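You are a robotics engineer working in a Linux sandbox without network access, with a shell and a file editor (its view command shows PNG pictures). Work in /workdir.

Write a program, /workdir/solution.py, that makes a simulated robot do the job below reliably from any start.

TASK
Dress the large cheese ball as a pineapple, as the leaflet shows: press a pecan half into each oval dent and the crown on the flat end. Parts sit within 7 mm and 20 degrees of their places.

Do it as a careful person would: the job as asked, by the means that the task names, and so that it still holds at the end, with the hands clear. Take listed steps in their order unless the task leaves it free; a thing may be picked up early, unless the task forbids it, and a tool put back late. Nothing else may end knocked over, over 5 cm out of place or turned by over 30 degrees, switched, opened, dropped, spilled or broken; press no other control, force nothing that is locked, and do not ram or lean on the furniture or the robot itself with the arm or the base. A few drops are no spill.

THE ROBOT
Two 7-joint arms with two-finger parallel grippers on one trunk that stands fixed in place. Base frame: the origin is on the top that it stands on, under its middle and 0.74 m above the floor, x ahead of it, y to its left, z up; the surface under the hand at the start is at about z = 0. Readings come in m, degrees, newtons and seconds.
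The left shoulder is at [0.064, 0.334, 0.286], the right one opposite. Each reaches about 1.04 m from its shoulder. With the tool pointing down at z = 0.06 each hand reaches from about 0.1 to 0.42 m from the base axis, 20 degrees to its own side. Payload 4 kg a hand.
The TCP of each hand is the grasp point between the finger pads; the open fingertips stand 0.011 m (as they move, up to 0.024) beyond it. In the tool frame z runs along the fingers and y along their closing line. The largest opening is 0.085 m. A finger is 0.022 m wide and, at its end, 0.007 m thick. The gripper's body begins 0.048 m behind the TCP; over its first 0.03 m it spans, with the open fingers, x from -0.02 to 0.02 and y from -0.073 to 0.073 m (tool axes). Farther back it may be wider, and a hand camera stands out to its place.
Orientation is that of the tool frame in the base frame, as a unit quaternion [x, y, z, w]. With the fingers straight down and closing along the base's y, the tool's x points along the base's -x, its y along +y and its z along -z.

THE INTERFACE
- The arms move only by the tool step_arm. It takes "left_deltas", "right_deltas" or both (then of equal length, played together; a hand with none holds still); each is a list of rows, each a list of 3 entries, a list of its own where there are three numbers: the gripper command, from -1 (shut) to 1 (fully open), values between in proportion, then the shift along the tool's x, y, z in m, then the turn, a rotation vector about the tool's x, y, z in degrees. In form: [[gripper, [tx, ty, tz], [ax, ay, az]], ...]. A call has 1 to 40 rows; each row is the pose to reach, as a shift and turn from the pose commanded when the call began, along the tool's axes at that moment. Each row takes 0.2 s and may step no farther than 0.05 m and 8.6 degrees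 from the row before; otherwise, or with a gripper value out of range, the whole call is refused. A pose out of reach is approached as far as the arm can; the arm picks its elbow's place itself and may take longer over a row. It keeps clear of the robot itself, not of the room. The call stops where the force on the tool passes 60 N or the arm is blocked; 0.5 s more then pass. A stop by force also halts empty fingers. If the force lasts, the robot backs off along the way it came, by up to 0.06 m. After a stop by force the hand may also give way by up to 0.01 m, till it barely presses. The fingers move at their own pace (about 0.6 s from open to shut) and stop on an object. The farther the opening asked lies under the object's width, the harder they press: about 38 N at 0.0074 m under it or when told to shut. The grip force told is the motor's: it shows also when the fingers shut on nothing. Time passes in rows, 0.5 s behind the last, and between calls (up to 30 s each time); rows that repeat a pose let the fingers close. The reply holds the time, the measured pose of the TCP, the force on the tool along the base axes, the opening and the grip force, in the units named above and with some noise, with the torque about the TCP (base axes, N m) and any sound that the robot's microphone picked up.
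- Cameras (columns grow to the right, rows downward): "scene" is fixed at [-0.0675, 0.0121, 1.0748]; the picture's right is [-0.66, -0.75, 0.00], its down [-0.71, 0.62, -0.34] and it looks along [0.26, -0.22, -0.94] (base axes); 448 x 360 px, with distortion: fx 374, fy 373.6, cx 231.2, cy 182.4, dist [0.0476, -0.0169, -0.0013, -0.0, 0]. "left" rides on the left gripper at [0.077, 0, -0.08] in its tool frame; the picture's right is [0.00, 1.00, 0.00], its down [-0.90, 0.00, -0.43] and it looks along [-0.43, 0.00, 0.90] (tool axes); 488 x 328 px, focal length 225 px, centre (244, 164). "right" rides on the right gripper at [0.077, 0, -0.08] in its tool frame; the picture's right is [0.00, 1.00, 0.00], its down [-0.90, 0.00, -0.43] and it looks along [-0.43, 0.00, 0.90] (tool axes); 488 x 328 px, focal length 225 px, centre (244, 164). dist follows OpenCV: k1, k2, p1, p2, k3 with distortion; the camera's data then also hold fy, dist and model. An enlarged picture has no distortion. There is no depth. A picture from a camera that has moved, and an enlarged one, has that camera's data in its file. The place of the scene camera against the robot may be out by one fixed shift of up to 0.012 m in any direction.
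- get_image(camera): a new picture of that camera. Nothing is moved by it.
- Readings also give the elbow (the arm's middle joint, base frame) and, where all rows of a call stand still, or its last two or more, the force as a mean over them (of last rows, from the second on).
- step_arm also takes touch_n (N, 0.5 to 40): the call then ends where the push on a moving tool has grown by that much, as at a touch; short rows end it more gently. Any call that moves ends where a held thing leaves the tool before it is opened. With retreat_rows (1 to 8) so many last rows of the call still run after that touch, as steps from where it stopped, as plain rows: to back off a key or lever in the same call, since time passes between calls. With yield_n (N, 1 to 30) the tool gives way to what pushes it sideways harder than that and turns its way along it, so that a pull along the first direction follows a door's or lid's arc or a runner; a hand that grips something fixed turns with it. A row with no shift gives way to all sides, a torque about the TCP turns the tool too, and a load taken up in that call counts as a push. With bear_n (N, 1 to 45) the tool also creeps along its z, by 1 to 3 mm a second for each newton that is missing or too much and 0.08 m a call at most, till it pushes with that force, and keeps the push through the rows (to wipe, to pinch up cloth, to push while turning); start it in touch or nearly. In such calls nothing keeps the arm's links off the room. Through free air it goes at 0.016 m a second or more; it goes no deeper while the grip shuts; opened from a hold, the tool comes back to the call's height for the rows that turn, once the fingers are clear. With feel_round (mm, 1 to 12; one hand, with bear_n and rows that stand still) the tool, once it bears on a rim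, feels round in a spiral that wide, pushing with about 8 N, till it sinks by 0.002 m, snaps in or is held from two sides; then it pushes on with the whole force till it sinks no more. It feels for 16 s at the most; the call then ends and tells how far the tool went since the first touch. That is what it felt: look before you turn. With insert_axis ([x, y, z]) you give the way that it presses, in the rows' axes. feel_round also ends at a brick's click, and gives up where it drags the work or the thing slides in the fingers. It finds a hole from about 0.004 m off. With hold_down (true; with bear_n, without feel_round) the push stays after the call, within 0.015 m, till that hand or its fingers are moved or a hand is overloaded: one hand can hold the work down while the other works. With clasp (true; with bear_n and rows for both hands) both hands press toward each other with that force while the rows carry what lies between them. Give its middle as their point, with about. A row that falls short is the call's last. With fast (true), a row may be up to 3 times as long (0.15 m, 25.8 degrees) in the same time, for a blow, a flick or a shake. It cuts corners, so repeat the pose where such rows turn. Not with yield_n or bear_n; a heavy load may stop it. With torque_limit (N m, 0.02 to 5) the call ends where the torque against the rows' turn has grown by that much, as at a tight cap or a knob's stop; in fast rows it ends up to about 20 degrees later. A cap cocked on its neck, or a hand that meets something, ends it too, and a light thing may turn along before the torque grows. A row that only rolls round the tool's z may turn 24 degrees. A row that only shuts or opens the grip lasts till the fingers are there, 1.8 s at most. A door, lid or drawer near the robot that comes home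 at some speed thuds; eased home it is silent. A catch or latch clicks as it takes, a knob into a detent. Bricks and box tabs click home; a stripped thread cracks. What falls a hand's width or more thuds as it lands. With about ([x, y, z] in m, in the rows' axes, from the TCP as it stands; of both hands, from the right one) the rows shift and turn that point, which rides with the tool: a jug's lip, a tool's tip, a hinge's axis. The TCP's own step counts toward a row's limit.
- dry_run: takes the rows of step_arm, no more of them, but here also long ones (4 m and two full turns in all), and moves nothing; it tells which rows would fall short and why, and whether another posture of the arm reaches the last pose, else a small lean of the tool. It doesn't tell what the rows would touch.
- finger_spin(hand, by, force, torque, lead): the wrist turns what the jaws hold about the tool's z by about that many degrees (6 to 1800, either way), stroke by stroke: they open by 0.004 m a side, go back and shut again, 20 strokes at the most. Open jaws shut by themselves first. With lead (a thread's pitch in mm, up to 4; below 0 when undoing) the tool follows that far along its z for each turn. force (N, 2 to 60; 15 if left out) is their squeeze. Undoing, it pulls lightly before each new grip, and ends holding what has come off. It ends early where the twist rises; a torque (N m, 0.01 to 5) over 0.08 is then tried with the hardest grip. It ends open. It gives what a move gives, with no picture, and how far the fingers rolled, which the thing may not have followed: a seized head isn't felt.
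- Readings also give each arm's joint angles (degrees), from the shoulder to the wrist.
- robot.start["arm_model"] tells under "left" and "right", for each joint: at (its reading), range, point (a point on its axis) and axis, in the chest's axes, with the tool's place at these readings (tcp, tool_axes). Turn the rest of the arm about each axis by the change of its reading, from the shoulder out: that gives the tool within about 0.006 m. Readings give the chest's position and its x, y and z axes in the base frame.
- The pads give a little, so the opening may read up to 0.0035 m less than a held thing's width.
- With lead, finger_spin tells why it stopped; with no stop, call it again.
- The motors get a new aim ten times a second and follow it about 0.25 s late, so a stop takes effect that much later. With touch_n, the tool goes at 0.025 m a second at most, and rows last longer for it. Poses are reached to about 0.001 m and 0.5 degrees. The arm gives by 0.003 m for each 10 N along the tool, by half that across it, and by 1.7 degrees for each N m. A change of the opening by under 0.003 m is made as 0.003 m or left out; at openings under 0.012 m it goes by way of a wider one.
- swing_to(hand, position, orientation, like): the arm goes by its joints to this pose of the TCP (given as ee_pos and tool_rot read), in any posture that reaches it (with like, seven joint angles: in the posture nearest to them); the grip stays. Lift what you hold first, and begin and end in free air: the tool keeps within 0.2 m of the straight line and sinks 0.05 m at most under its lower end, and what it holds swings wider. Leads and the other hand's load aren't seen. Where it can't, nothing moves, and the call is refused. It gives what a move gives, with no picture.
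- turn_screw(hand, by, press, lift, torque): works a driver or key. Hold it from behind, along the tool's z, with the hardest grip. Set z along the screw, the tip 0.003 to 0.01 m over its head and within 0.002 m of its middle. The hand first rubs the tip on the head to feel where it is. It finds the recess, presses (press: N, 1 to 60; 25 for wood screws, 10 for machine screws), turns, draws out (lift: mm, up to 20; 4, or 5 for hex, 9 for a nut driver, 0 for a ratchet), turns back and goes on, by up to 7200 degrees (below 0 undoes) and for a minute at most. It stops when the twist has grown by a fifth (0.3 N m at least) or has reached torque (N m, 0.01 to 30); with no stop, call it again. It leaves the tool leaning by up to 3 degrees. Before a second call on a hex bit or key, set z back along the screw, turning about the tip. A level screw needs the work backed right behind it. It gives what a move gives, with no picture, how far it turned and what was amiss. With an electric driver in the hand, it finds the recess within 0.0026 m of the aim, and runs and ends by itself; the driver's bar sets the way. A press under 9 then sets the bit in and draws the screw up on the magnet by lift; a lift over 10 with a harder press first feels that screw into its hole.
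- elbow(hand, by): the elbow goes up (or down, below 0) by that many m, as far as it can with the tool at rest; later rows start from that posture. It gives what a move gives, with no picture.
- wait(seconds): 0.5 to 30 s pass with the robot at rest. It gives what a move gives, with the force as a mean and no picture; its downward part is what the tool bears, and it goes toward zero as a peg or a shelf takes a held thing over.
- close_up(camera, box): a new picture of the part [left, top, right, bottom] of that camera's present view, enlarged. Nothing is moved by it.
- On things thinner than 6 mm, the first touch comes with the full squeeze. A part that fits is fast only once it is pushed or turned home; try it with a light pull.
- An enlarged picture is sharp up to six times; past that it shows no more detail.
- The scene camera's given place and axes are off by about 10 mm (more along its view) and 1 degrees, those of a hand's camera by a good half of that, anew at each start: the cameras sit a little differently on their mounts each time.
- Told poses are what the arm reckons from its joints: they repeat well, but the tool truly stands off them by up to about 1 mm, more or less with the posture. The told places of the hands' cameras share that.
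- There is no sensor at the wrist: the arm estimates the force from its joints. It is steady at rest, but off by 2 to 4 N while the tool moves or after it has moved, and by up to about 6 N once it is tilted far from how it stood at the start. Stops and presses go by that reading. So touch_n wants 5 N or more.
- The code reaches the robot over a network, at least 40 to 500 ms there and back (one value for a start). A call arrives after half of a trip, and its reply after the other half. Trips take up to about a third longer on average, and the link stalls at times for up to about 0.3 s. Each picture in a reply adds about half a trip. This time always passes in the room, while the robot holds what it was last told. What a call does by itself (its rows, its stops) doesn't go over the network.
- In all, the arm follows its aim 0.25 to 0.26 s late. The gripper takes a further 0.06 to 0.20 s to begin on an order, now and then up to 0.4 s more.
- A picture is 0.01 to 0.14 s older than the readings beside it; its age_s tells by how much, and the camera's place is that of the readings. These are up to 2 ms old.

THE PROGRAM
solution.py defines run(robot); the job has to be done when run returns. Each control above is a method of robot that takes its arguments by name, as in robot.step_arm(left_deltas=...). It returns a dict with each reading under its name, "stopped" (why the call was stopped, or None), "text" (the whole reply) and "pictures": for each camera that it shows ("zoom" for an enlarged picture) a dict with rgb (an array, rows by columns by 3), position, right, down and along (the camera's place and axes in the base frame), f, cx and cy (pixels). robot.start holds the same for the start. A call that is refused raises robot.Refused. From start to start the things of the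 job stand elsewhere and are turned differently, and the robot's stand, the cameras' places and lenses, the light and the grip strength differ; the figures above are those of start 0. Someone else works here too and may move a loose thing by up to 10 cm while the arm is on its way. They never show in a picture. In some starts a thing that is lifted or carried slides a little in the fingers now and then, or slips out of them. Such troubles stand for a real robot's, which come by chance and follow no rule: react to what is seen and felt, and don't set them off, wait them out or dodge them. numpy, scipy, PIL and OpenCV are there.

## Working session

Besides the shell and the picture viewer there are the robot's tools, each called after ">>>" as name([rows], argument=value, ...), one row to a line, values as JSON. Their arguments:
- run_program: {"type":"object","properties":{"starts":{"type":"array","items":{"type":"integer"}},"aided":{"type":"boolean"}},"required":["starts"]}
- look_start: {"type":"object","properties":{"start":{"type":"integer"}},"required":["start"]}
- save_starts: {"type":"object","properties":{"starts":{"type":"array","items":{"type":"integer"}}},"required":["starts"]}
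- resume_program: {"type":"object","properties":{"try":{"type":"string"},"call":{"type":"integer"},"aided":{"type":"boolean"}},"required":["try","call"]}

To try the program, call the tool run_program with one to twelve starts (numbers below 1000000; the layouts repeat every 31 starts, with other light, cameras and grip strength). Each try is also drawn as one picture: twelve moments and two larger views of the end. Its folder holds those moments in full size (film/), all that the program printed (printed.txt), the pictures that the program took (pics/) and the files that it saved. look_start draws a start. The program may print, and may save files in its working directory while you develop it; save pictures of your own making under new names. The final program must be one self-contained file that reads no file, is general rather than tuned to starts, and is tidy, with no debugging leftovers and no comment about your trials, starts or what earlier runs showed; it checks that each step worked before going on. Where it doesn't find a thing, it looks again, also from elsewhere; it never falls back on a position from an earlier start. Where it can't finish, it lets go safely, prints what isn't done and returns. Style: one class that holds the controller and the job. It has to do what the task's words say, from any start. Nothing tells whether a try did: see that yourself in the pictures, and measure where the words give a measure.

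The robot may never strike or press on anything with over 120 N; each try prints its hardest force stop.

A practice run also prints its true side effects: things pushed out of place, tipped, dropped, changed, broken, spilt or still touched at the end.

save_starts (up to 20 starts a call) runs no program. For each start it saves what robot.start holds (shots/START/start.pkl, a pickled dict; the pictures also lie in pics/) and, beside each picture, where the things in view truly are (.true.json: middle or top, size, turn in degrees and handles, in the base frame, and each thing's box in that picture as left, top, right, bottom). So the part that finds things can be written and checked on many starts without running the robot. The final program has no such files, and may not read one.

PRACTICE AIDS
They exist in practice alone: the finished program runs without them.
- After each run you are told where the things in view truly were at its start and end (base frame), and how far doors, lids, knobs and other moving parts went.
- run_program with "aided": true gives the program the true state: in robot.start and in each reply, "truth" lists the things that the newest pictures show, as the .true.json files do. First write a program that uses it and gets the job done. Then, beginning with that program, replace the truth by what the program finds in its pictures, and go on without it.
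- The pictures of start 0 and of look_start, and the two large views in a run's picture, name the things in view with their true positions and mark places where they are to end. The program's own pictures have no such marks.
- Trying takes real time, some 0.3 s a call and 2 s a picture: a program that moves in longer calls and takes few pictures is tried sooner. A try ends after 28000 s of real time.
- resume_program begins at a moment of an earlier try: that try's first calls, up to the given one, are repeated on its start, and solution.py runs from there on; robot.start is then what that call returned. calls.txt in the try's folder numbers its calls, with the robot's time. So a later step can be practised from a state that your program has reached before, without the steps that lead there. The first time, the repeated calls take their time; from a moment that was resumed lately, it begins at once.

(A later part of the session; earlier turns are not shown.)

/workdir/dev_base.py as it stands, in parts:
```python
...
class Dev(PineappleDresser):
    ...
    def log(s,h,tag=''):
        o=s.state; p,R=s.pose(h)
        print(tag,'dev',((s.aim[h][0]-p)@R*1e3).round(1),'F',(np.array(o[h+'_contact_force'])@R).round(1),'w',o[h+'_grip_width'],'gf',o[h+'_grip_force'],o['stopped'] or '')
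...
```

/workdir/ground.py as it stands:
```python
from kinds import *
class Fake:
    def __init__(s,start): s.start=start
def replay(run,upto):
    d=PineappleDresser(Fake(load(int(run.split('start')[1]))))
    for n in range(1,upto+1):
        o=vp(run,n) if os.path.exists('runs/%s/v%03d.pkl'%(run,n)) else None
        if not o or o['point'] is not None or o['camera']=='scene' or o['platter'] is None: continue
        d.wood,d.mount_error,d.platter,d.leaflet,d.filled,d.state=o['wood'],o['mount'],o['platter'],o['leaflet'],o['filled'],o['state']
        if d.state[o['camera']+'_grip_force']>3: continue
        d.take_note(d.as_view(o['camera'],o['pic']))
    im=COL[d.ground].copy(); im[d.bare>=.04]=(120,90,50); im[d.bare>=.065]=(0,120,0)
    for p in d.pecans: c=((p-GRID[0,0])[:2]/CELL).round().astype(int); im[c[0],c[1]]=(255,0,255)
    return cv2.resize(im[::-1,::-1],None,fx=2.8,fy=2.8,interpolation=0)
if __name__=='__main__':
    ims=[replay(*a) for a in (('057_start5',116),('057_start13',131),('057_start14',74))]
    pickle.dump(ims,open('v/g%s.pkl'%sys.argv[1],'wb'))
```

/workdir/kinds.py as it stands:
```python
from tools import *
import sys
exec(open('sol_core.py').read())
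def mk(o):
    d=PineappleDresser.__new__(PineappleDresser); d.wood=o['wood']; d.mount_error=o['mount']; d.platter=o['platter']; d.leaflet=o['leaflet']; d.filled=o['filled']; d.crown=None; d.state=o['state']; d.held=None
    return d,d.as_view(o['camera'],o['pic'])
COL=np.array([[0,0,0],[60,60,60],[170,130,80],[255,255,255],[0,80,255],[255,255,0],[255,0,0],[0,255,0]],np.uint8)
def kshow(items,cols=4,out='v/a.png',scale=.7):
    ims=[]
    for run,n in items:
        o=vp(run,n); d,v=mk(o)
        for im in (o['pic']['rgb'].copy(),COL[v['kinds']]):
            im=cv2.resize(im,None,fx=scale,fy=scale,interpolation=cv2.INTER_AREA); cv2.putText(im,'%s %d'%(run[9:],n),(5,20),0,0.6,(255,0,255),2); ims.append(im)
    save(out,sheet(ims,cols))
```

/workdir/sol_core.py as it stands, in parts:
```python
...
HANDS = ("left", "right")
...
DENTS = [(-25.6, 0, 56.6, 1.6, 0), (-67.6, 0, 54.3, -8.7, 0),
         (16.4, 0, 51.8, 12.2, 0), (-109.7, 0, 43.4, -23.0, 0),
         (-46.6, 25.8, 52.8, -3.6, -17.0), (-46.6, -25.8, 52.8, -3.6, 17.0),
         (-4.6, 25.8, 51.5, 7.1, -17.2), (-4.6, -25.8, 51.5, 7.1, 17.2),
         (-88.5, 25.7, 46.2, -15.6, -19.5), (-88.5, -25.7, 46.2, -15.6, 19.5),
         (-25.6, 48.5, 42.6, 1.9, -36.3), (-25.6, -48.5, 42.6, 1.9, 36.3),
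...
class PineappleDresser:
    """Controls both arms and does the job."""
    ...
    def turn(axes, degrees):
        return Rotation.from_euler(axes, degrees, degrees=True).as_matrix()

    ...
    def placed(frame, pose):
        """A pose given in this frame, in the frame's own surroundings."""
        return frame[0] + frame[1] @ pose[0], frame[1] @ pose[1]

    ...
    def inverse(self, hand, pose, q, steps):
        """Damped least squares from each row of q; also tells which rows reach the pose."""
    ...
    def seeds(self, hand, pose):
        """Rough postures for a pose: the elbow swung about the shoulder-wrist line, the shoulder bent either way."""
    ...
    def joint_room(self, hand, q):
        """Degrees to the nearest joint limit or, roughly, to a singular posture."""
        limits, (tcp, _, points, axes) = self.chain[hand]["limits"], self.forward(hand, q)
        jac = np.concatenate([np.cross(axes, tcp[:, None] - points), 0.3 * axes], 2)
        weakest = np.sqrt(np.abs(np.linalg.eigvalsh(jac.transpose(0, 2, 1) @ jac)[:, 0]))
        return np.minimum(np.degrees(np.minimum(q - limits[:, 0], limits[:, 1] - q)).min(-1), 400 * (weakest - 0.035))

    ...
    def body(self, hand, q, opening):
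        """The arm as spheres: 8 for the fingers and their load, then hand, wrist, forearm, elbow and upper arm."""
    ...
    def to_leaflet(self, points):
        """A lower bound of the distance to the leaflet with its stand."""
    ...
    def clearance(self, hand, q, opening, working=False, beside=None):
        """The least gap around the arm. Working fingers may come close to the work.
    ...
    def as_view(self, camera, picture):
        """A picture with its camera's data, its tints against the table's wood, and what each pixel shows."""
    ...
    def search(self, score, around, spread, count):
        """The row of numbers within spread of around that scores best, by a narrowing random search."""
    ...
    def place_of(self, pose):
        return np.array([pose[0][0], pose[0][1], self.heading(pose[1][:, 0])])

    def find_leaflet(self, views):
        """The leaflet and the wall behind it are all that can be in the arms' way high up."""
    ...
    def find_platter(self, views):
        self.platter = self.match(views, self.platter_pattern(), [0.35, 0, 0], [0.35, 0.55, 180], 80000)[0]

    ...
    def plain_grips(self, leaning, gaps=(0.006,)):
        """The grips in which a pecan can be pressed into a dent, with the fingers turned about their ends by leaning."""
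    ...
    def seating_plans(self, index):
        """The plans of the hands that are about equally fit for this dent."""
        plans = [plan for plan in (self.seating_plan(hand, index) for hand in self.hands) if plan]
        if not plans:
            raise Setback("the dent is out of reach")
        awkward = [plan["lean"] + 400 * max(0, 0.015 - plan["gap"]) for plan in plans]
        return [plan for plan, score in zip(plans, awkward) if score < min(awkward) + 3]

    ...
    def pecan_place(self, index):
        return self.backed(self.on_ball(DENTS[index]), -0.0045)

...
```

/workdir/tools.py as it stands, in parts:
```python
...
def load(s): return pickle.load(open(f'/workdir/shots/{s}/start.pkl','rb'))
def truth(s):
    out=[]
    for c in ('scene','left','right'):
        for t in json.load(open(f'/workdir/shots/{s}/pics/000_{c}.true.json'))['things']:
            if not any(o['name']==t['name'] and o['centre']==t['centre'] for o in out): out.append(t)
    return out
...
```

```bash
cd /workdir && grep -A2 "take .* w 0.0181 tilt \(8\|12\|16\) " runs/05[1-7]_*/log.txt | grep -v "^--" | cut -c6-150 | head -70
```

```text
053_start10/log.txt:[246 c127 p42] take left cost 0.0 gap 0.0060 w 0.0181 tilt 8 clear 0.053 
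053_start10/log.txt-Setback: the left hand did not arrive: stopped in row 2 (left hand): the held thing left the tool; the commanded pose is now 
053_start10/log.txt-recover dev [0. 0. 0.] F [ 1.4 -0.6 -0.7] w 0.0099 gf 0.1 stopped in row 2 (left hand): the held thing left the tool; the com
053_start10/log.txt:[267 c141 p46] take left cost 0.8 gap 0.0035 w 0.0181 tilt 8 clear 0.050 
053_start10/log.txt-    lifted dev [ 0.2 -0.1 -0.3] F [-0.5  0.5  0.3] w 0.0156 gf 20.9 
053_start10/log.txt-[302 c160 p48]    press left True lean 8 F0 2.0 4.3:0.0 3.1:0.1 2.1:0.2 2.1:0.3 0.8:-0.1 0.1:0.2 0.1:2.8
053_start4/log.txt:[445 c177 p49] take left cost 0.0 gap 0.0060 w 0.0181 tilt 8 clear 0.019 
053_start4/log.txt-[448 c178 p49] park right
053_start4/log.txt-Setback: the fingers closed on nothing.
053_start4/log.txt:[484 c196 p53] take left cost 0.8 gap 0.0035 w 0.0181 tilt 8 clear 0.052 
053_start4/log.txt-[487 c197 p53] park right
053_start4/log.txt-Setback: the fingers closed on nothing.
054_start10/log.txt:[127 c51 p21] take left cost 0.0 gap 0.0060 w 0.0181 tilt 8 clear 0.030 
054_start10/log.txt-    lifted dev [-0.1 -0.3  0.4] F [-0.6  1.2  0.7] w 0.0148 gf 20.8 
054_start10/log.txt-[159 c71 p23]    press left True lean 8 F0 1.1 3.9:0.0 2.5:0.8 1.6:-0.1 0.9:-0.4 0.6:1.5 0.6:1.9 0.6:4.5
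054_start10/log.txt:[341 c210 p54] take left cost 0.0 gap 0.0060 w 0.0181 tilt 8 clear 0.053 
054_start10/log.txt-    lifted dev [ 0.1 -0.4  0.5] F [ 0.4 -2.3 -0. ] w 0.0148 gf 21.2 
054_start10/log.txt-[367 c227 p56]    press left True lean 8 F0 0.2 6.5:1.2 5.1:0.0 3.2:-0.3 2.3:1.3 1.2:1.0 0.7:0.4 0.7:2.7
054_start21/log.txt:[252 c132 p40] take right cost 0.0 gap 0.0060 w 0.0181 tilt 8 clear 0.066 
054_start21/log.txt-    lifted dev [-0.   0.7  0.2] F [0.2 1.7 0.7] w 0.0168 gf 15.8 
054_start21/log.txt-[297 c153 p42]    press right True lean 8 F0 1.3 3.6:0.0 2.4:-0.9 2.4:-0.8 0.8:-0.5 0.8:-0.3 0.8:2.5 0.8:2.5
054_start5/log.txt:[116 c66 p25] take right cost 0.0 gap 0.0060 w 0.0181 tilt 8 clear 0.060 
054_start5/log.txt-[118 c67 p25] park left
054_start5/log.txt-Setback: the fingers closed on nothing.
054_start5/log.txt:[147 c84 p29] take right cost 0.0 gap 0.0060 w 0.0181 tilt 8 clear 0.055 
054_start5/log.txt-    lifted dev [-0.2  0.3  0.5] F [-0.3  0.5  0.2] w 0.0163 gf 14.4 
054_start5/log.txt-[168 c95 p31] locate_platter
054_start7/log.txt:[251 c136 p45] take left cost 0.0 gap 0.0060 w 0.0181 tilt 8 clear 0.029 
054_start7/log.txt-Setback: the fingers closed on nothing.
054_start7/log.txt-recover dev [-1.2  0.1  4.4] F [ 0.4 -1.3 -7. ] w 0.0084 gf 0.5 
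054_start7/log.txt:[275 c150 p49] take left cost 0.0 gap 0.0060 w 0.0181 tilt 8 clear 0.039 
054_start7/log.txt-    lifted dev [-0.2  0.2 -0.3] F [ 0.5 -1.1  0.9] w 0.0165 gf 20.9 
054_start7/log.txt-[309 c170 p51]    press left True lean 8 F0 1.8 2.0:0.4 1.2:0.9 1.0:0.3 -0.0:0.1 -0.1:1.0 -0.0:2.5 0.0:3.0
055_start11/log.txt:[305 c169 p57] take left cost 0.0 gap 0.0060 w 0.0181 tilt 8 clear 0.066 
055_start11/log.txt-    lifted dev [-0.2 -0.1  0.5] F [1.3 0.1 0.5] w 0.0141 gf 25.9 
055_start11/log.txt-[347 c190 p59]    press left True lean 8 F0 1.7 2.0:0.2 2.0:0.2 0.3:0.2 0.2:0.2 -0.4:0.6 -0.5:0.8 -0.6:3.6
055_start11/log.txt:[440 c239 p79] take left cost 0.0 gap 0.0060 w 0.0181 tilt 8 clear 0.055 
055_start11/log.txt-    lifted dev [-0.1 -0.1  0.2] F [-0.3  0.1  1. ] w 0.0143 gf 25.1 
055_start11/log.txt-[481 c259 p81]    press left True lean 8 F0 0.5 1.9:0.3 2.0:0.3 0.3:0.7 0.3:0.6 -0.5:2.1 -0.6:1.7 -0.8:3.6
055_start12/log.txt:[314 c162 p56] take right cost 0.8 gap 0.0035 w 0.0181 tilt 8 clear 0.058 
055_start12/log.txt-    lifted dev [-0.2 -0.2 -0. ] F [-0.   0.5  0.1] w 0.0164 gf 16.3 
055_start12/log.txt-[351 c182 p58]    press right True lean 8 F0 1.5 2.3:0.4 1.5:0.5 0.8:0.5 -0.1:0.7 -0.6:2.5 -0.5:2.3 -0.3:4.6
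055_start3/log.txt:[188 c86 p35] take right cost 1.0 gap 0.0060 w 0.0181 tilt 12 clear 0.010 
055_start3/log.txt-[192 c87 p35] park left
055_start3/log.txt-Setback: the fingers met something.
055_start7/log.txt:[298 c176 p56] take left cost 0.8 gap 0.0035 w 0.0181 tilt 8 clear 0.028 
055_start7/log.txt-Setback: it slipped out of the fingers.
055_start7/log.txt-recover dev [0. 0. 0.] F [1.  2.3 0.9] w 0.0093 gf 0.0 stopped in row 2 (left hand): the held thing left the tool; the command
055_start7/log.txt:[322 c190 p60] take left cost 0.0 gap 0.0060 w 0.0181 tilt 8 clear 0.041 
055_start7/log.txt-    lifted dev [0.1 0.2 0.4] F [-0.4 -1.4 -0.3] w 0.0165 gf 20.1 
055_start7/log.txt-[355 c208 p62]    press left True lean 8 F0 0.5 5.1:0.0 3.5:1.7 2.1:2.7 1.5:2.3 0.8:2.4 -0.2:2.3 -0.3:3.8
056_start11/log.txt:[254 c137 p47] take left cost 0.0 gap 0.0060 w 0.0181 tilt 8 clear 0.058 
056_start11/log.txt-[267 c143 p48]    grasp 18.1 asked 13.5 0.0167 15.4
056_start11/log.txt-    lifted dev [-0.1 -0.6 -0.1] F [ 0.4 -0.7 -0.6] w 0.0167 gf 15.5 
056_start11/log.txt:[339 c183 p61] take left cost 1.2 gap 0.0020 w 0.0181 tilt 8 clear 0.066 
056_start11/log.txt-Setback: the fingers met something.
056_start11/log.txt-recover dev [0. 0. 0.] F [-0.1 -0.3 -3.4] w 0.02 gf 0.7 stopped in row 2 (left hand): the force on the tool changed by as muc
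056_start11/log.txt:[413 c222 p73] take left cost 0.8 gap 0.0035 w 0.0181 tilt 8 clear 0.055 
056_start11/log.txt-[426 c228 p74]    grasp 18.1 asked 13.5 0.0165 16.0
056_start11/log.txt-    lifted dev [-0.2 -0.4  0.5] F [0.6 0.  0.2] w 0.0165 gf 15.7 
056_start7/log.txt:[287 c156 p54] take left cost 0.0 gap 0.0060 w 0.0181 tilt 8 clear 0.058 
056_start7/log.txt-[298 c162 p55]    grasp 18.1 asked 13.5 0.0168 9.0
056_start7/log.txt-    lifted dev [0.3 0.1 0.3] F [ 2.2 -1.4 -0.2] w 0.0168 gf 9.7 
057_start5/log.txt:[360 c235 p94] take right cost 0.8 gap 0.0035 w 0.0181 tilt 12 clear 0.042 
057_start5/log.txt-    lifted dev [ 0.3  0.1 -0.1] F [-0.1 -0.3 -0.1] w 0.0163 gf 8.1 
057_start5/log.txt-[388 c253 p99] MON dropped 11  | [-16. -88.  15.] yaw -2 tilt 147 | [-70.  53.  42.] yaw 5 tilt 39
```

```bash
cd /workdir && grep -A3 "press .* lean 8" runs/05[3-7]_*/log.txt | grep "lay_in\| in [0-9]\|lean 8" | cut -c6-170 | head -70
```

```text
053_start10/log.txt:[302 c160 p48]    press left True lean 8 F0 2.0 4.3:0.0 3.1:0.1 2.1:0.2 2.1:0.3 0.8:-0.1 0.1:0.2 0.1:2.8
053_start10/log.txt-[309 c166 p50]    lay_in 10 False [-4.  -0.1] [-4.1  1.1] w 0.0152
053_start10/log.txt:[321 c175 p50]    press left True lean 8 F0 -0.8 3.4:1.2 1.6:1.1 1.6:1.1 0.5:1.6 0.5:1.6 -0.4:2.3 -0.5:5.2
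053_start10/log.txt-[324 c178 p52]    lay_in 10 True [-4.2 -0.3] [-4.8  0.5] w 0.0194
053_start10/log.txt-[327 c181 p53]    in 10 True err [-1.7  1.1  0. ] yaw -0 mis 0.33 gr 0.166 TRUE err [-2.  1.  0.] yaw -1 tilt -1
054_start10/log.txt:[159 c71 p23]    press left True lean 8 F0 1.1 3.9:0.0 2.5:0.8 1.6:-0.1 0.9:-0.4 0.6:1.5 0.6:1.9 0.6:4.5
054_start10/log.txt-[166 c77 p25]    lay_in 10 False [2.7 1.2] [3.5 2.8] w 0.0148
054_start10/log.txt:[177 c85 p25]    press left True lean 8 F0 0.2 4.8:0.0 3.6:0.1 2.3:1.0 1.1:-0.1 1.1:-0.1 0.5:2.2 0.4:3.1
054_start10/log.txt-[184 c91 p27]    lay_in 10 False [3.8 1.3] [4.7 3. ] w 0.0148
054_start10/log.txt:[196 c100 p27]    press left True lean 8 F0 -0.4 3.8:0.5 2.0:0.9 1.4:1.4 1.3:1.4 -0.1:1.5 -0.2:1.5 -0.3:5.0
054_start10/log.txt-[203 c106 p29]    lay_in 10 False [4.8 1.3] [5.7 2.8] w 0.0148
054_start10/log.txt:[217 c116 p29]    press left True lean 8 F0 0.3 1.7:1.1 1.7:1.2 0.3:0.7 -0.4:0.7 -1.1:0.6 -1.2:1.7 -1.4:4.0
054_start10/log.txt-[224 c122 p31]    lay_in 10 False [5.5 1. ] [5.6 2.6] w 0.0144
054_start10/log.txt:[236 c131 p31]    press left True lean 8 F0 0.1 2.8:0.6 1.7:0.2 0.8:0.7 0.1:-0.2 -0.7:-0.1 -0.7:-0.0 -1.5:3.8
054_start10/log.txt-[243 c137 p33]    lay_in 10 False [5.5 1.1] [6.1 3. ] w 0.0144
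054_start10/log.txt:[255 c146 p33]    press left True lean 8 F0 0.0 3.1:0.5 1.8:0.3 0.4:0.9 0.4:1.0 -0.6:0.6 -0.6:0.5 -1.4:4.4
054_start10/log.txt-[264 c152 p35]    lay_in 10 False [5.3 1.2] [5.8 2.7] w 0.0144
054_start10/log.txt:[277 c161 p35]    press left True lean 8 F0 0.0 2.9:1.6 1.4:0.9 0.2:0.6 0.3:0.6 -1.0:0.9 -1.0:0.9 -1.5:2.6
054_start10/log.txt-[284 c167 p37]    lay_in 10 False [5.2 1. ] [6.2 2.2] w 0.0144
054_start10/log.txt:[299 c178 p37]    press left True lean 8 F0 0.5 0.7:0.6 -0.2:0.1 -0.8:0.6 -0.8:0.6 -1.3:3.0 -1.3:3.0 -1.1:5.2
054_start10/log.txt-[301 c181 p39]    lay_in 10 True [5.4 1.5] [6.8 2. ] w 0.0182
054_start10/log.txt-[304 c184 p40]    in 10 False  TRUE err [ 5. 44. -9.] yaw 18 tilt 137
054_start10/log.txt:[367 c227 p56]    press left True lean 8 F0 0.2 6.5:1.2 5.1:0.0 3.2:-0.3 2.3:1.3 1.2:1.0 0.7:0.4 0.7:2.7
054_start10/log.txt-[374 c233 p58]    lay_in 10 False [-4.1 -0.9] [-3.5  1.4] w 0.0148
054_start10/log.txt:[384 c240 p58]    press left True lean 8 F0 -0.8 6.3:-0.3 4.9:1.0 4.0:0.0 2.3:0.3 1.2:1.0 1.2:1.0 0.2:2.8
054_start10/log.txt-[391 c246 p60]    lay_in 10 False [-3.7 -0.9] [-3.5  0.7] w 0.0148
054_start10/log.txt:[403 c255 p60]    press left True lean 8 F0 0.3 3.1:0.6 1.9:0.9 1.7:0.8 0.1:1.0 0.2:1.0 -0.6:1.5 -0.6:3.6
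054_start10/log.txt-[410 c261 p62]    lay_in 10 False [-2.8 -1.1] [-2.5  1.1] w 0.0148
054_start10/log.txt:[421 c269 p62]    press left True lean 8 F0 -0.5 4.9:0.0 3.2:0.3 1.9:0.9 1.1:1.2 -0.3:1.0 -0.5:1.3 -1.0:3.8
054_start10/log.txt-[427 c275 p64]    lay_in 10 False [-3.6 -0.7] [-2.9  1.1] w 0.0148
054_start10/log.txt:[441 c285 p64]    press left True lean 8 F0 0.4 1.9:-0.4 0.9:-0.2 0.9:-0.1 -0.4:0.2 -1.2:-0.2 -1.2:-0.3 -1.4:4.1
054_start10/log.txt-[448 c291 p66]    lay_in 10 False [-3.3 -1.5] [-3.4  0.2] w 0.0148
054_start10/log.txt:[461 c300 p66]    press left True lean 8 F0 0.1 3.0:1.4 1.7:0.1 0.6:1.0 0.5:1.0 -0.4:0.5 -0.9:0.5 -1.2:3.2
054_start10/log.txt-[468 c306 p68]    lay_in 10 False [-3.8 -0.9] [-2.7  0.6] w 0.0148
054_start10/log.txt:[481 c316 p68]    press left True lean 8 F0 0.9 2.0:0.9 0.8:0.7 0.2:0.4 0.2:0.4 -0.5:0.6 -0.5:1.4 -0.4:5.0
054_start10/log.txt-[488 c322 p70]    lay_in 10 False [-3.8 -0.5] [-3.1  0.5] w 0.0148
054_start10/log.txt:[502 c332 p70]    press left True lean 8 F0 0.3 1.8:0.2 0.6:0.6 0.6:0.5 -0.6:0.5 -0.9:1.6 -1.0:2.0 -1.2:4.1
054_start10/log.txt-[509 c338 p72]    lay_in 10 False [-3.3 -1.3] [-3.1  0.5] w 0.0148
054_start21/log.txt:[297 c153 p42]    press right True lean 8 F0 1.3 3.6:0.0 2.4:-0.9 2.4:-0.8 0.8:-0.5 0.8:-0.3 0.8:2.5 0.8:2.5
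054_start21/log.txt-[305 c159 p44]    lay_in 12 False [2.5 1. ] [1.4 3.1] w 0.0168
054_start21/log.txt:[318 c167 p44]    press right True lean 8 F0 0.8 4.8:0.0 3.4:0.3 2.0:-0.5 2.0:-0.5 0.4:0.2 0.5:0.2 0.5:3.4
054_start21/log.txt-[321 c170 p46]    lay_in 12 True [1.6 1.1] [1.5 0.8] w 0.0209
054_start21/log.txt-[324 c173 p47]    in 12 True err [-1.2  1.3  0. ] yaw 1 mis 0.18 gr 0.163 TRUE err [-3.  0.  0.] yaw -0 tilt -1
054_start5/log.txt:[202 c117 p37]    press right True lean 8 F0 0.7 2.0:-0.4 2.0:-0.3 0.3:0.3 0.3:0.3 -0.2:2.4 -0.1:1.9 -0.1:5.2
054_start5/log.txt-[205 c120 p39]    lay_in 11 True [-3.7 -2.3] [-3.9 -2.1] w 0.0201
054_start5/log.txt-[208 c123 p40]    in 11 True err [-0.1 -1.8  0. ] yaw -1 mis 0.24 gr 0.110 TRUE err [-1. -1. -0.] yaw -0 tilt -1
054_start7/log.txt:[309 c170 p51]    press left True lean 8 F0 1.8 2.0:0.4 1.2:0.9 1.0:0.3 -0.0:0.1 -0.1:1.0 -0.0:2.5 0.0:3.0
054_start7/log.txt-[312 c173 p53]    lay_in 12 True [1.6 2. ] [1.3 1.6] w 0.0203
054_start7/log.txt-[315 c176 p54]    in 12 True err [-0.5  2.   0. ] yaw -0 mis 0.22 gr 0.177 TRUE err [-2.  2.  0.] yaw -0 tilt -1
055_start11/log.txt:[347 c190 p59]    press left True lean 8 F0 1.7 2.0:0.2 2.0:0.2 0.3:0.2 0.2:0.2 -0.4:0.6 -0.5:0.8 -0.6:3.6
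055_start11/log.txt-[350 c193 p61]    lay_in 12 True [-1.3  1.8] [-3.1  2.6] w 0.018
055_start11/log.txt-[354 c196 p62]    in 12 False  TRUE err [-2. 41. -3.] yaw -17 tilt 107
055_start11/log.txt:[481 c259 p81]    press left True lean 8 F0 0.5 1.9:0.3 2.0:0.3 0.3:0.7 0.3:0.6 -0.5:2.1 -0.6:1.7 -0.8:3.6
055_start11/log.txt-[490 c265 p83]    lay_in 12 False [-1.8  1.7] [-3.7  3.1] w 0.0141
055_start11/log.txt:[505 c274 p83]    press left True lean 8 F0 1.8 3.7:0.0 1.8:-0.2 1.7:-0.3 0.9:-0.3 0.2:-0.4 -0.3:-0.4 -1.0:3.3
055_start11/log.txt-[514 c280 p85]    lay_in 12 False [-3.1  1.7] [-3.9  3.1] w 0.0141
055_start11/log.txt:[529 c289 p85]    press left True lean 8 F0 0.1 3.6:-0.0 1.6:0.6 1.7:0.6 1.0:0.8 -0.8:1.2 -0.7:1.2 -1.6:2.1
055_start11/log.txt-[538 c295 p87]    lay_in 12 False [-3.4  1.8] [-4.8  3. ] w 0.0141
055_start11/log.txt:[557 c306 p87]    press left True lean 8 F0 0.7 0.9:1.3 0.5:1.2 -0.5:1.0 -0.4:1.0 -1.9:2.2 -2.0:2.2 -2.1:5.1
055_start11/log.txt-[566 c312 p89]    lay_in 12 False [-5.6  1.3] [-7.4  2.5] w 0.0143
055_start11/log.txt:[584 c323 p89]    press left True lean 8 F0 0.6 1.4:0.6 0.3:0.2 -0.2:0.6 -0.4:0.6 -2.0:1.3 -2.0:1.5 -2.1:4.2
055_start11/log.txt-[593 c329 p91]    lay_in 12 False [-7.3  1.9] [-9.5  3.2] w 0.0143
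055_start11/log.txt:[610 c339 p91]    press left True lean 8 F0 -0.0 1.5:0.3 0.6:0.6 0.6:0.6 -0.5:0.3 -1.1:0.6 -2.0:0.5 -2.1:4.3
055_start11/log.txt-[619 c345 p93]    lay_in 12 False [-9.3  1.8] [-11.   3.] w 0.0143
055_start11/log.txt:[638 c356 p93]    press left True lean 8 F0 0.6 1.3:0.4 -0.0:0.2 -1.0:0.5 -1.0:0.5 -2.0:1.1 -2.0:0.9 -2.2:3.6
055_start11/log.txt-[647 c362 p95]    lay_in 12 False [-12.3   1.5] [-13.7   2.6] w 0.0143
055_start11/log.txt:[664 c372 p95]    press left True lean 8 F0 -0.2 1.2:0.9 1.1:0.9 0.4:1.0 -0.3:1.2 -1.4:1.6 -1.4:1.7 -1.5:4.5
055_start11/log.txt-[668 c375 p97]    lay_in 12 None [-14.2   2.1] w 0.018
055_start12/log.txt:[351 c182 p58]    press right True lean 8 F0 1.5 2.3:0.4 1.5:0.5 0.8:0.5 -0.1:0.7 -0.6:2.5 -0.5:2.3 -0.3:4.6
055_start12/log.txt-[361 c188 p60]    lay_in 12 False [-2.3  1.5] [-3.   3.6] w 0.0164
```

```bash
cd /workdir && ls *.py | tr '\n' ' '; cat > leans.py <<'EOF'
from kinds import *
from ground import Fake
from multiprocessing import Pool
def one(s):
    d=PineappleDresser(Fake(load(s))); T=truth(s)
    views=[d.as_view(c,p) for c,p in d.robot.start['pictures'].items()]
    d.find_leaflet(views)
    b=[t for t in T if t['name']=='large cheese ball']
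    if b: d.platter=(np.r_[b[0]['centre'][:2],0],d.turn('z',b[0]['yaw']))
    else: d.find_platter(views)
    out=''
    for i in range(14):
        try:
            P=d.seating_plans(i)
            if P[0]['lean'] or min(p['gap'] for p in P)<.012: out+=' %d:'%i+','.join('%s%d(%.0f,%.0f)g%.0f'%(p['hand'][0],p['lean'],*np.degrees(np.arcsin(p['leaning'][:2,2])),p['gap']*1e3) for p in P)
        except Setback: out+=' %d:NONE'%i
    return '%d %s %s'%(s,d.place_of(d.platter).round(2),out)
if __name__=='__main__':
    for r in Pool(2).imap(one,range(31)): print(r,flush=True)
EOF
python3 leans.py
```

```text
ballhist.py base.py blob.py colours.py crownfit.py dev1.py dev10.py dev11.py dev12.py dev13.py dev2.py dev3.py dev4.py dev5.py dev6.py dev7.py dev8.py dev9.py dev_base.py dev_exp.py dev_log.py dev_x.py ed.py groove.py ground.py hist.py hist2.py insp.py kinds.py loop5.py mkinsp.py mon.py mon2.py mon3.py off.py plot_layouts.py reach.py recon.py recon2.py sol_core.py solution.py t.py t2.py t3.py tools.py tri.py 0 [  0.36  -0.22 -92.  ] 
1 [  0.38  -0.21 -90.  ]  12:l4(3,3)g16,r4(0,4)g24
2 [  0.41  -0.13 -92.  ]  10:r4(0,4)g13 12:l8(0,8)g18,r8(0,8)g18
3 [  0.28  -0.21 -90.  ]  13:l4(3,3)g26
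4 [  0.34  -0.12 -47.  ]  11:l8(0,8)g21 13:l4(-3,3)g21
5 [ 1.9e-01  5.0e-02 -8.8e+01]  7:l4(-3,3)g9,r4(3,-3)g9 9:r4(-3,-3)g26 11:r8(-8,0)g14
6 [  0.36  -0.22 -92.  ] 
7 [  0.35  -0.16 -92.  ]  10:r4(0,4)g19 12:l4(0,4)g12,r4(0,4)g12
8 [  0.34  -0.16 -80.  ] 
9 [  0.28  -0.21 -90.  ]  12:l4(0,4)g23,r4(0,4)g21 13:l4(3,3)g26
10 [  0.36  -0.08 -46.  ]  10:l8(0,8)g14,r8(0,8)g14 11:l4(0,4)g31 12:l12(0,12)g16,r12(0,12)g16
11 [  0.38  -0.13 -90.  ]  10:r4(0,4)g14 12:l8(0,8)g21,r8(0,8)g22
12 [  0.4   -0.22 -96.  ]  10:r4(0,4)g21 12:r8(0,8)g21
13 [   0.33   -0.18 -145.  ] 
14 [  0.4   -0.23 -89.  ]  10:r8(0,8)g22 12:r8(0,8)g21
15 [  0.31  -0.17 -89.  ] 
16 [  0.38  -0.21 -90.  ] 
17 [  0.32  -0.16 -90.  ] 
18 [  0.38  -0.21 -90.  ] 
19 [  0.37  -0.21 -91.  ]  12:r4(0,4)g25
20 [  0.33  -0.16 -89.  ] 
21 [  0.34  -0.15 -93.  ]  10:r8(0,8)g21 12:l12(0,12)g18,r12(0,12)g18
22 [  0.39  -0.22 -88.  ]  12:r4(0,4)g23
23 [  0.33  -0.17 -85.  ] 
24 [  0.38  -0.22 -94.  ]  12:r8(0,8)g20
25 [  0.3   -0.15 -99.  ]  13:l4(3,3)g23,r4(-0,-4)g24
26 [ 0.27 -0.05 15.  ]  8:r0(0,0)g11 11:l4(0,4)g39,r4(4,0)g39 13:l4(0,4)g21
27 [  0.39  -0.23 -97.  ]  10:r4(0,4)g20 12:r8(0,8)g16
28 [ 3.0e-01 -6.0e-02  9.4e+01]  3:l4(4,0)g39,r4(-0,-4)g38 12:l4(-3,3)g23
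29 [  0.27  -0.22 -92.  ]  13:l4(4,0)g27
30 [  0.39  -0.21 -87.  ]  12:l4(3,3)g21,r4(0,4)g26
```

```bash
cd /workdir && for l in 0 4 8 12; do echo lean $l; grep -A1 "press .* lean $l " runs/05[67]_*/log.txt | grep "lay_in 1[0-3]" | awk '{print $6}' | sort | uniq -c; done; grep -A2 "press .* lean \(8\|12\) " runs/05[67]_*/log.txt | grep "lay_in\| in [0-9]\|lean " | cut -c6-170 | head -40; for l in 0 4 8 12; do echo old lean $l; grep -A1 "press .* lean $l " runs/05[345]_*/log.txt | grep "lay_in 1[0-3]" | awk '{print $6}' | sort | uniq -c; done
```

```text
lean 0
      6 False
      2 None
     39 True
lean 4
     11 True
lean 8
      2 True
lean 12
056_start11/log.txt:[296 c156 p49]    press left True lean 8 F0 0.7 5.5:0.1 3.6:0.0 2.4:-0.0 1.3:0.2 0.7:-0.8 0.6:-0.8 -0.0:2.8
056_start11/log.txt-[308 c164 p51]    lay_in 12 None [-2.   1.6] [-3.1  4.6] w 0.0108
056_start11/log.txt:[454 c243 p75]    press left True lean 8 F0 2.7 0.9:-0.3 0.8:-0.4 -0.1:-0.9 -0.0:-0.7 -1.4:0.6 -1.4:0.8 -1.3:2.6
056_start11/log.txt-[457 c246 p77]    lay_in 12 True [-2.2  1.7] [-2.3  1.5] w 0.0209
056_start11/log.txt-[461 c249 p78]    in 12 True err [-0.7  1.6  0. ] yaw -0 mis 0.17 gr 0.145 TRUE err [-1.  3.  0.] yaw -0 tilt -1
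056_start7/log.txt:[320 c174 p56]    press left True lean 8 F0 1.2 6.5:0.7 4.5:-0.1 3.7:0.0 2.1:0.2 1.3:1.3 0.6:1.6 0.3:3.1
056_start7/log.txt-[327 c180 p58]    lay_in 12 False [-1.2  0.1] [-2.1  2.6] w 0.0168
056_start7/log.txt:[339 c188 p58]    press left True lean 8 F0 1.5 4.5:0.0 3.4:0.6 1.8:0.8 1.8:0.8 0.1:0.8 0.1:0.7 -0.0:4.0
056_start7/log.txt-[347 c194 p60]    lay_in 12 False [-3.   0.8] [-3.7  1.9] w 0.0168
056_start7/log.txt:[361 c203 p60]    press left True lean 8 F0 0.9 3.0:1.1 1.6:-0.3 1.6:-0.2 0.2:0.0 0.1:0.0 -0.4:1.5 -0.3:4.3
056_start7/log.txt-[364 c206 p62]    lay_in 12 True [-3.3  0.2] [-3.1  0.5] w 0.0212
056_start7/log.txt-[367 c209 p63]    in 12 True err [-1.1  0.8  0. ] yaw 1 mis 0.20 gr 0.151 TRUE err [-3.  1. -0.] yaw 1 tilt -1
old lean 0
     19 False
     69 True
old lean 4
      6 False
     20 True
old lean 8
     25 False
      1 None
      8 True
old lean 12
```

```bash
cd /workdir && cat > leans2.py <<'EOF'
from kinds import *
from ground import Fake
from multiprocessing import Pool
def one(a):
    s,idx=a
    d=PineappleDresser(Fake(load(s))); T=truth(s)
    views=[d.as_view(c,p) for c,p in d.robot.start['pictures'].items()]
    d.find_leaflet(views)
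    b=[t for t in T if t['name']=='large cheese ball']
    d.platter=(np.r_[b[0]['centre'][:2],0],d.turn('z',b[0]['yaw']))
    L=[t for t in T if 'leaflet' in t['name']]
    out='%d leaflet %s true %s\n'%(s,d.place_of(d.leaflet).round(3),L and (L[0]['centre'],L[0]['yaw']))
    for i in idx:
      for lean in (0,4,8):
        res=[]
        for hand in HANDS:
          for g in d.plain_grips(d.turn('x',-lean*np.sign(DENTS[i][1]))):
            tool=d.placed(d.pecan_place(i),g['pose'])
            S=d.seeds(hand,tool)
            if not len(S): continue
            q,ok=d.inverse(hand,tool,S,12); q=q[ok&(d.joint_room(hand,q)>5)]
            if not len(q): continue
            gap=d.clearance(hand,q,.022,True); k=gap.argmax(); c,r=d.body(hand,q[k:k+1],.022)
            lf=d.to_leaflet(c[0])-r
            res.append('%s gap %.0f leaf %.0f#%d'%(hand[0],gap[k]*1e3,lf.min()*1e3,lf.argmin()))
        out+='   dent %d lean %d: %s\n'%(i,lean,' | '.join(res))
    return out
if __name__=='__main__':
    for r in Pool(2).imap(one,[(2,[12]),(4,[11]),(5,[11]),(10,[10,12]),(11,[12]),(14,[12]),(21,[10,12]),(27,[12])]): print(r,end='',flush=True)
EOF
python3 leans2.py
```

```text
2 leaflet [ 0.547 -0.096 -3.82 ] true ([0.631, -0.104, 0.133], -91.0)
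   dent 12 lean 0: l gap -8 leaf -8#19 | l gap -8 leaf -8#19 | r gap -5 leaf -5#20 | r gap -5 leaf -5#20
   dent 12 lean 4: l gap -32 leaf -32#19 | l gap 13 leaf 13#10 | r gap 13 leaf 13#10
   dent 12 lean 8: l gap 21 leaf 21#10 | r gap 21 leaf 21#10
4 leaflet [4.6100e-01 4.1000e-02 4.4297e+01] true []
   dent 11 lean 0: l gap -17 leaf 221#31 | l gap -17 leaf 221#31
   dent 11 lean 4: l gap -38 leaf 235#0 | l gap 5 leaf 216#31
   dent 11 lean 8: l gap -56 leaf 237#0 | l gap 27 leaf 210#31
5 leaflet [ 0.493 -0.006  2.232] true []
   dent 11 lean 0: l gap -21 leaf 322#0 | l gap -23 leaf 322#1 | r gap -29 leaf 322#0 | r gap -29 leaf 322#1
   dent 11 lean 4: l gap -22 leaf 323#0 | l gap -12 leaf 321#1 | r gap -21 leaf 323#0 | r gap -29 leaf 321#1
   dent 11 lean 8: l gap -10 leaf 325#0 | l gap -4 leaf 320#1 | r gap -16 leaf 325#0 | r gap -20 leaf 294#27
10 leaflet [ 4.5400e-01 -3.0000e-03  4.3137e+01] true ([0.524, 0.064, 0.133], -46.0)
   dent 10 lean 0: l gap 0 leaf 0#9 | l gap 0 leaf 0#10 | r gap 0 leaf 0#9 | r gap 0 leaf 0#10
   dent 10 lean 4: l gap -13 leaf -13#14 | l gap 8 leaf 8#10 | r gap -13 leaf -13#14 | r gap 8 leaf 8#10
   dent 10 lean 8: l gap -31 leaf -31#14 | l gap 15 leaf 15#10 | r gap -31 leaf -31#14 | r gap 15 leaf 15#10
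   dent 12 lean 0: l gap -10 leaf -10#19 | l gap -10 leaf -10#19 | r gap -8 leaf -8#19 | r gap -8 leaf -8#19
   dent 12 lean 4: l gap -27 leaf -27#19 | l gap 2 leaf 2#10 | r gap -25 leaf -25#19 | r gap 2 leaf 2#10
   dent 12 lean 8: l gap -44 leaf -44#19 | l gap 10 leaf 10#10 | r gap -42 leaf -42#14 | r gap 10 leaf 10#10
11 leaflet [ 0.522 -0.079 -3.675] true []
   dent 12 lean 0: l gap -2 leaf -2#19 | l gap -2 leaf -2#19 | r gap -0 leaf -0#20 | r gap -0 leaf -0#20
   dent 12 lean 4: l gap -27 leaf -27#19 | l gap 17 leaf 17#10 | r gap -25 leaf -25#20 | r gap 17 leaf 17#10
   dent 12 lean 8: l gap -49 leaf -49#19 | l gap 24 leaf 24#10 | r gap 24 leaf 24#10
14 leaflet [ 0.537 -0.169 -4.694] true ([0.632, -0.175, 0.133], -95.0)
   dent 12 lean 0: r gap 1 leaf 1#19 | r gap 1 leaf 1#19
   dent 12 lean 4: r gap -21 leaf -21#19 | r gap 16 leaf 16#10
   dent 12 lean 8: l gap 23 leaf 23#10 | r gap -41 leaf -41#20 | r gap 23 leaf 23#10
21 leaflet [ 0.477 -0.185  0.584] true ([0.577, -0.193, 0.133], -89.0)
   dent 10 lean 0: r gap 7 leaf 7#9 | r gap 7 leaf 7#10
   dent 10 lean 4: l gap 14 leaf 14#10 | r gap -8 leaf -8#20 | r gap 14 leaf 14#10
   dent 10 lean 8: l gap 22 leaf 22#10 | r gap -24 leaf -24#14 | r gap 22 leaf 22#10
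   dent 12 lean 0: l gap -13 leaf -13#19 | l gap -13 leaf -13#19 | r gap -9 leaf -9#19 | r gap -9 leaf -9#19
   dent 12 lean 4: l gap -31 leaf -31#19 | l gap 5 leaf 5#10 | r gap -25 leaf -25#19 | r gap 5 leaf 5#10
   dent 12 lean 8: l gap -48 leaf -48#19 | l gap 12 leaf 12#10 | r gap -42 leaf -42#20 | r gap 12 leaf 12#10
27 leaflet [ 0.534 -0.206 -1.863] true ([0.628, -0.204, 0.133], -91.0)
   dent 12 lean 0: r gap -5 leaf -5#20 | r gap -5 leaf -5#20
   dent 12 lean 4: r gap -26 leaf -26#19 | r gap 13 leaf 13#10
   dent 12 lean 8: r gap -42 leaf -42#19 | r gap 20 leaf 20#10
```

```bash
cd /workdir && cat > lay.py <<'EOF'
import re,glob,sys,numpy as np
rows=[]
for f in sorted(glob.glob('runs/%s/log.txt'%sys.argv[1])):
    L=open(f).read().split('\n')
    for k,l in enumerate(L):
        m=re.search(r'lay_in (\d+) (\w+) \[(.*?)\] \[(.*?)\] w ([\d.]+)',l)
        if m:
            a=np.array(m[3].split(),float); b=np.array(m[4].split(),float)
            nxt=[x for x in L[k+1:k+3] if ' in %s '%m[1] in x and 'lay_in' not in x]
            ok=nxt and ' True' in nxt[0][:40]
            rows.append((int(m[1])>=10,m[2],bool(ok),abs(b-a)[1].round(1),abs(b-a)[0].round(1),m[5],f[5:-8]))
for steep in (True,False):
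    print('steep',steep)
    for key in (('True',True),('True',False),('False',False),('None',False)):
        R=[r for r in rows if r[0]==steep and r[1:3]==key]
        print('  ',key,len(R),sorted([(float(r[3]),float(r[4])) for r in R])[-14:], [r[6] for r in R] if key==('True',False) else '')
EOF
python3 lay.py '05[67]_*'; python3 lay.py '05[345]_*' | head -5
```

```text
steep True
   ('True', True) 51 [(0.3, 1.0), (0.3, 1.4), (0.4, 0.0), (0.4, 0.1), (0.4, 0.1), (0.4, 0.2), (0.4, 0.2), (0.4, 0.7), (0.5, 0.2), (0.5, 0.5), (0.5, 0.6), (0.6, 0.2), (0.6, 0.2), (0.6, 0.3)] 
   ('True', False) 1 [(0.8, 0.0)] ['057_start3']
   ('False', False) 17 [(1.5, 0.1), (1.5, 1.1), (1.6, 0.1), (1.7, 0.9), (1.7, 1.5), (1.9, 0.3), (2.0, 0.6), (2.1, 0.0), (2.1, 1.4), (2.3, 0.1), (2.3, 0.4), (2.4, 0.8), (2.5, 0.3), (2.5, 0.9)] 
   ('None', False) 3 [(3.0, 1.1), (4.7, 5.6), (4.9, 0.5)] 
steep False
   ('True', True) 0 [] 
   ('True', False) 0 [] []
   ('False', False) 0 [] 
   ('None', False) 0 [] 
steep True
   ('True', True) 94 [(0.4, 0.7), (0.5, 0.0), (0.5, 0.2), (0.5, 0.2), (0.5, 0.2), (0.5, 0.2), (0.5, 0.2), (0.5, 0.3), (0.5, 0.4), (0.6, 0.1), (0.6, 0.2), (0.6, 0.6), (0.7, 0.2), (0.8, 0.6)] 
   ('True', False) 3 [(0.5, 1.4), (0.8, 1.8), (0.9, 1.0)] ['054_start10', '055_start11', '055_start8']
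   ('False', False) 50 [(1.8, 1.4), (1.8, 2.2), (1.9, 0.1), (1.9, 0.3), (1.9, 0.6), (1.9, 1.7), (1.9, 1.8), (2.0, 0.3), (2.1, 0.7), (2.1, 1.1), (2.1, 1.2), (2.2, 0.3), (2.3, 0.6), (2.3, 1.9)] 
   ('None', False) 0 [] 
```

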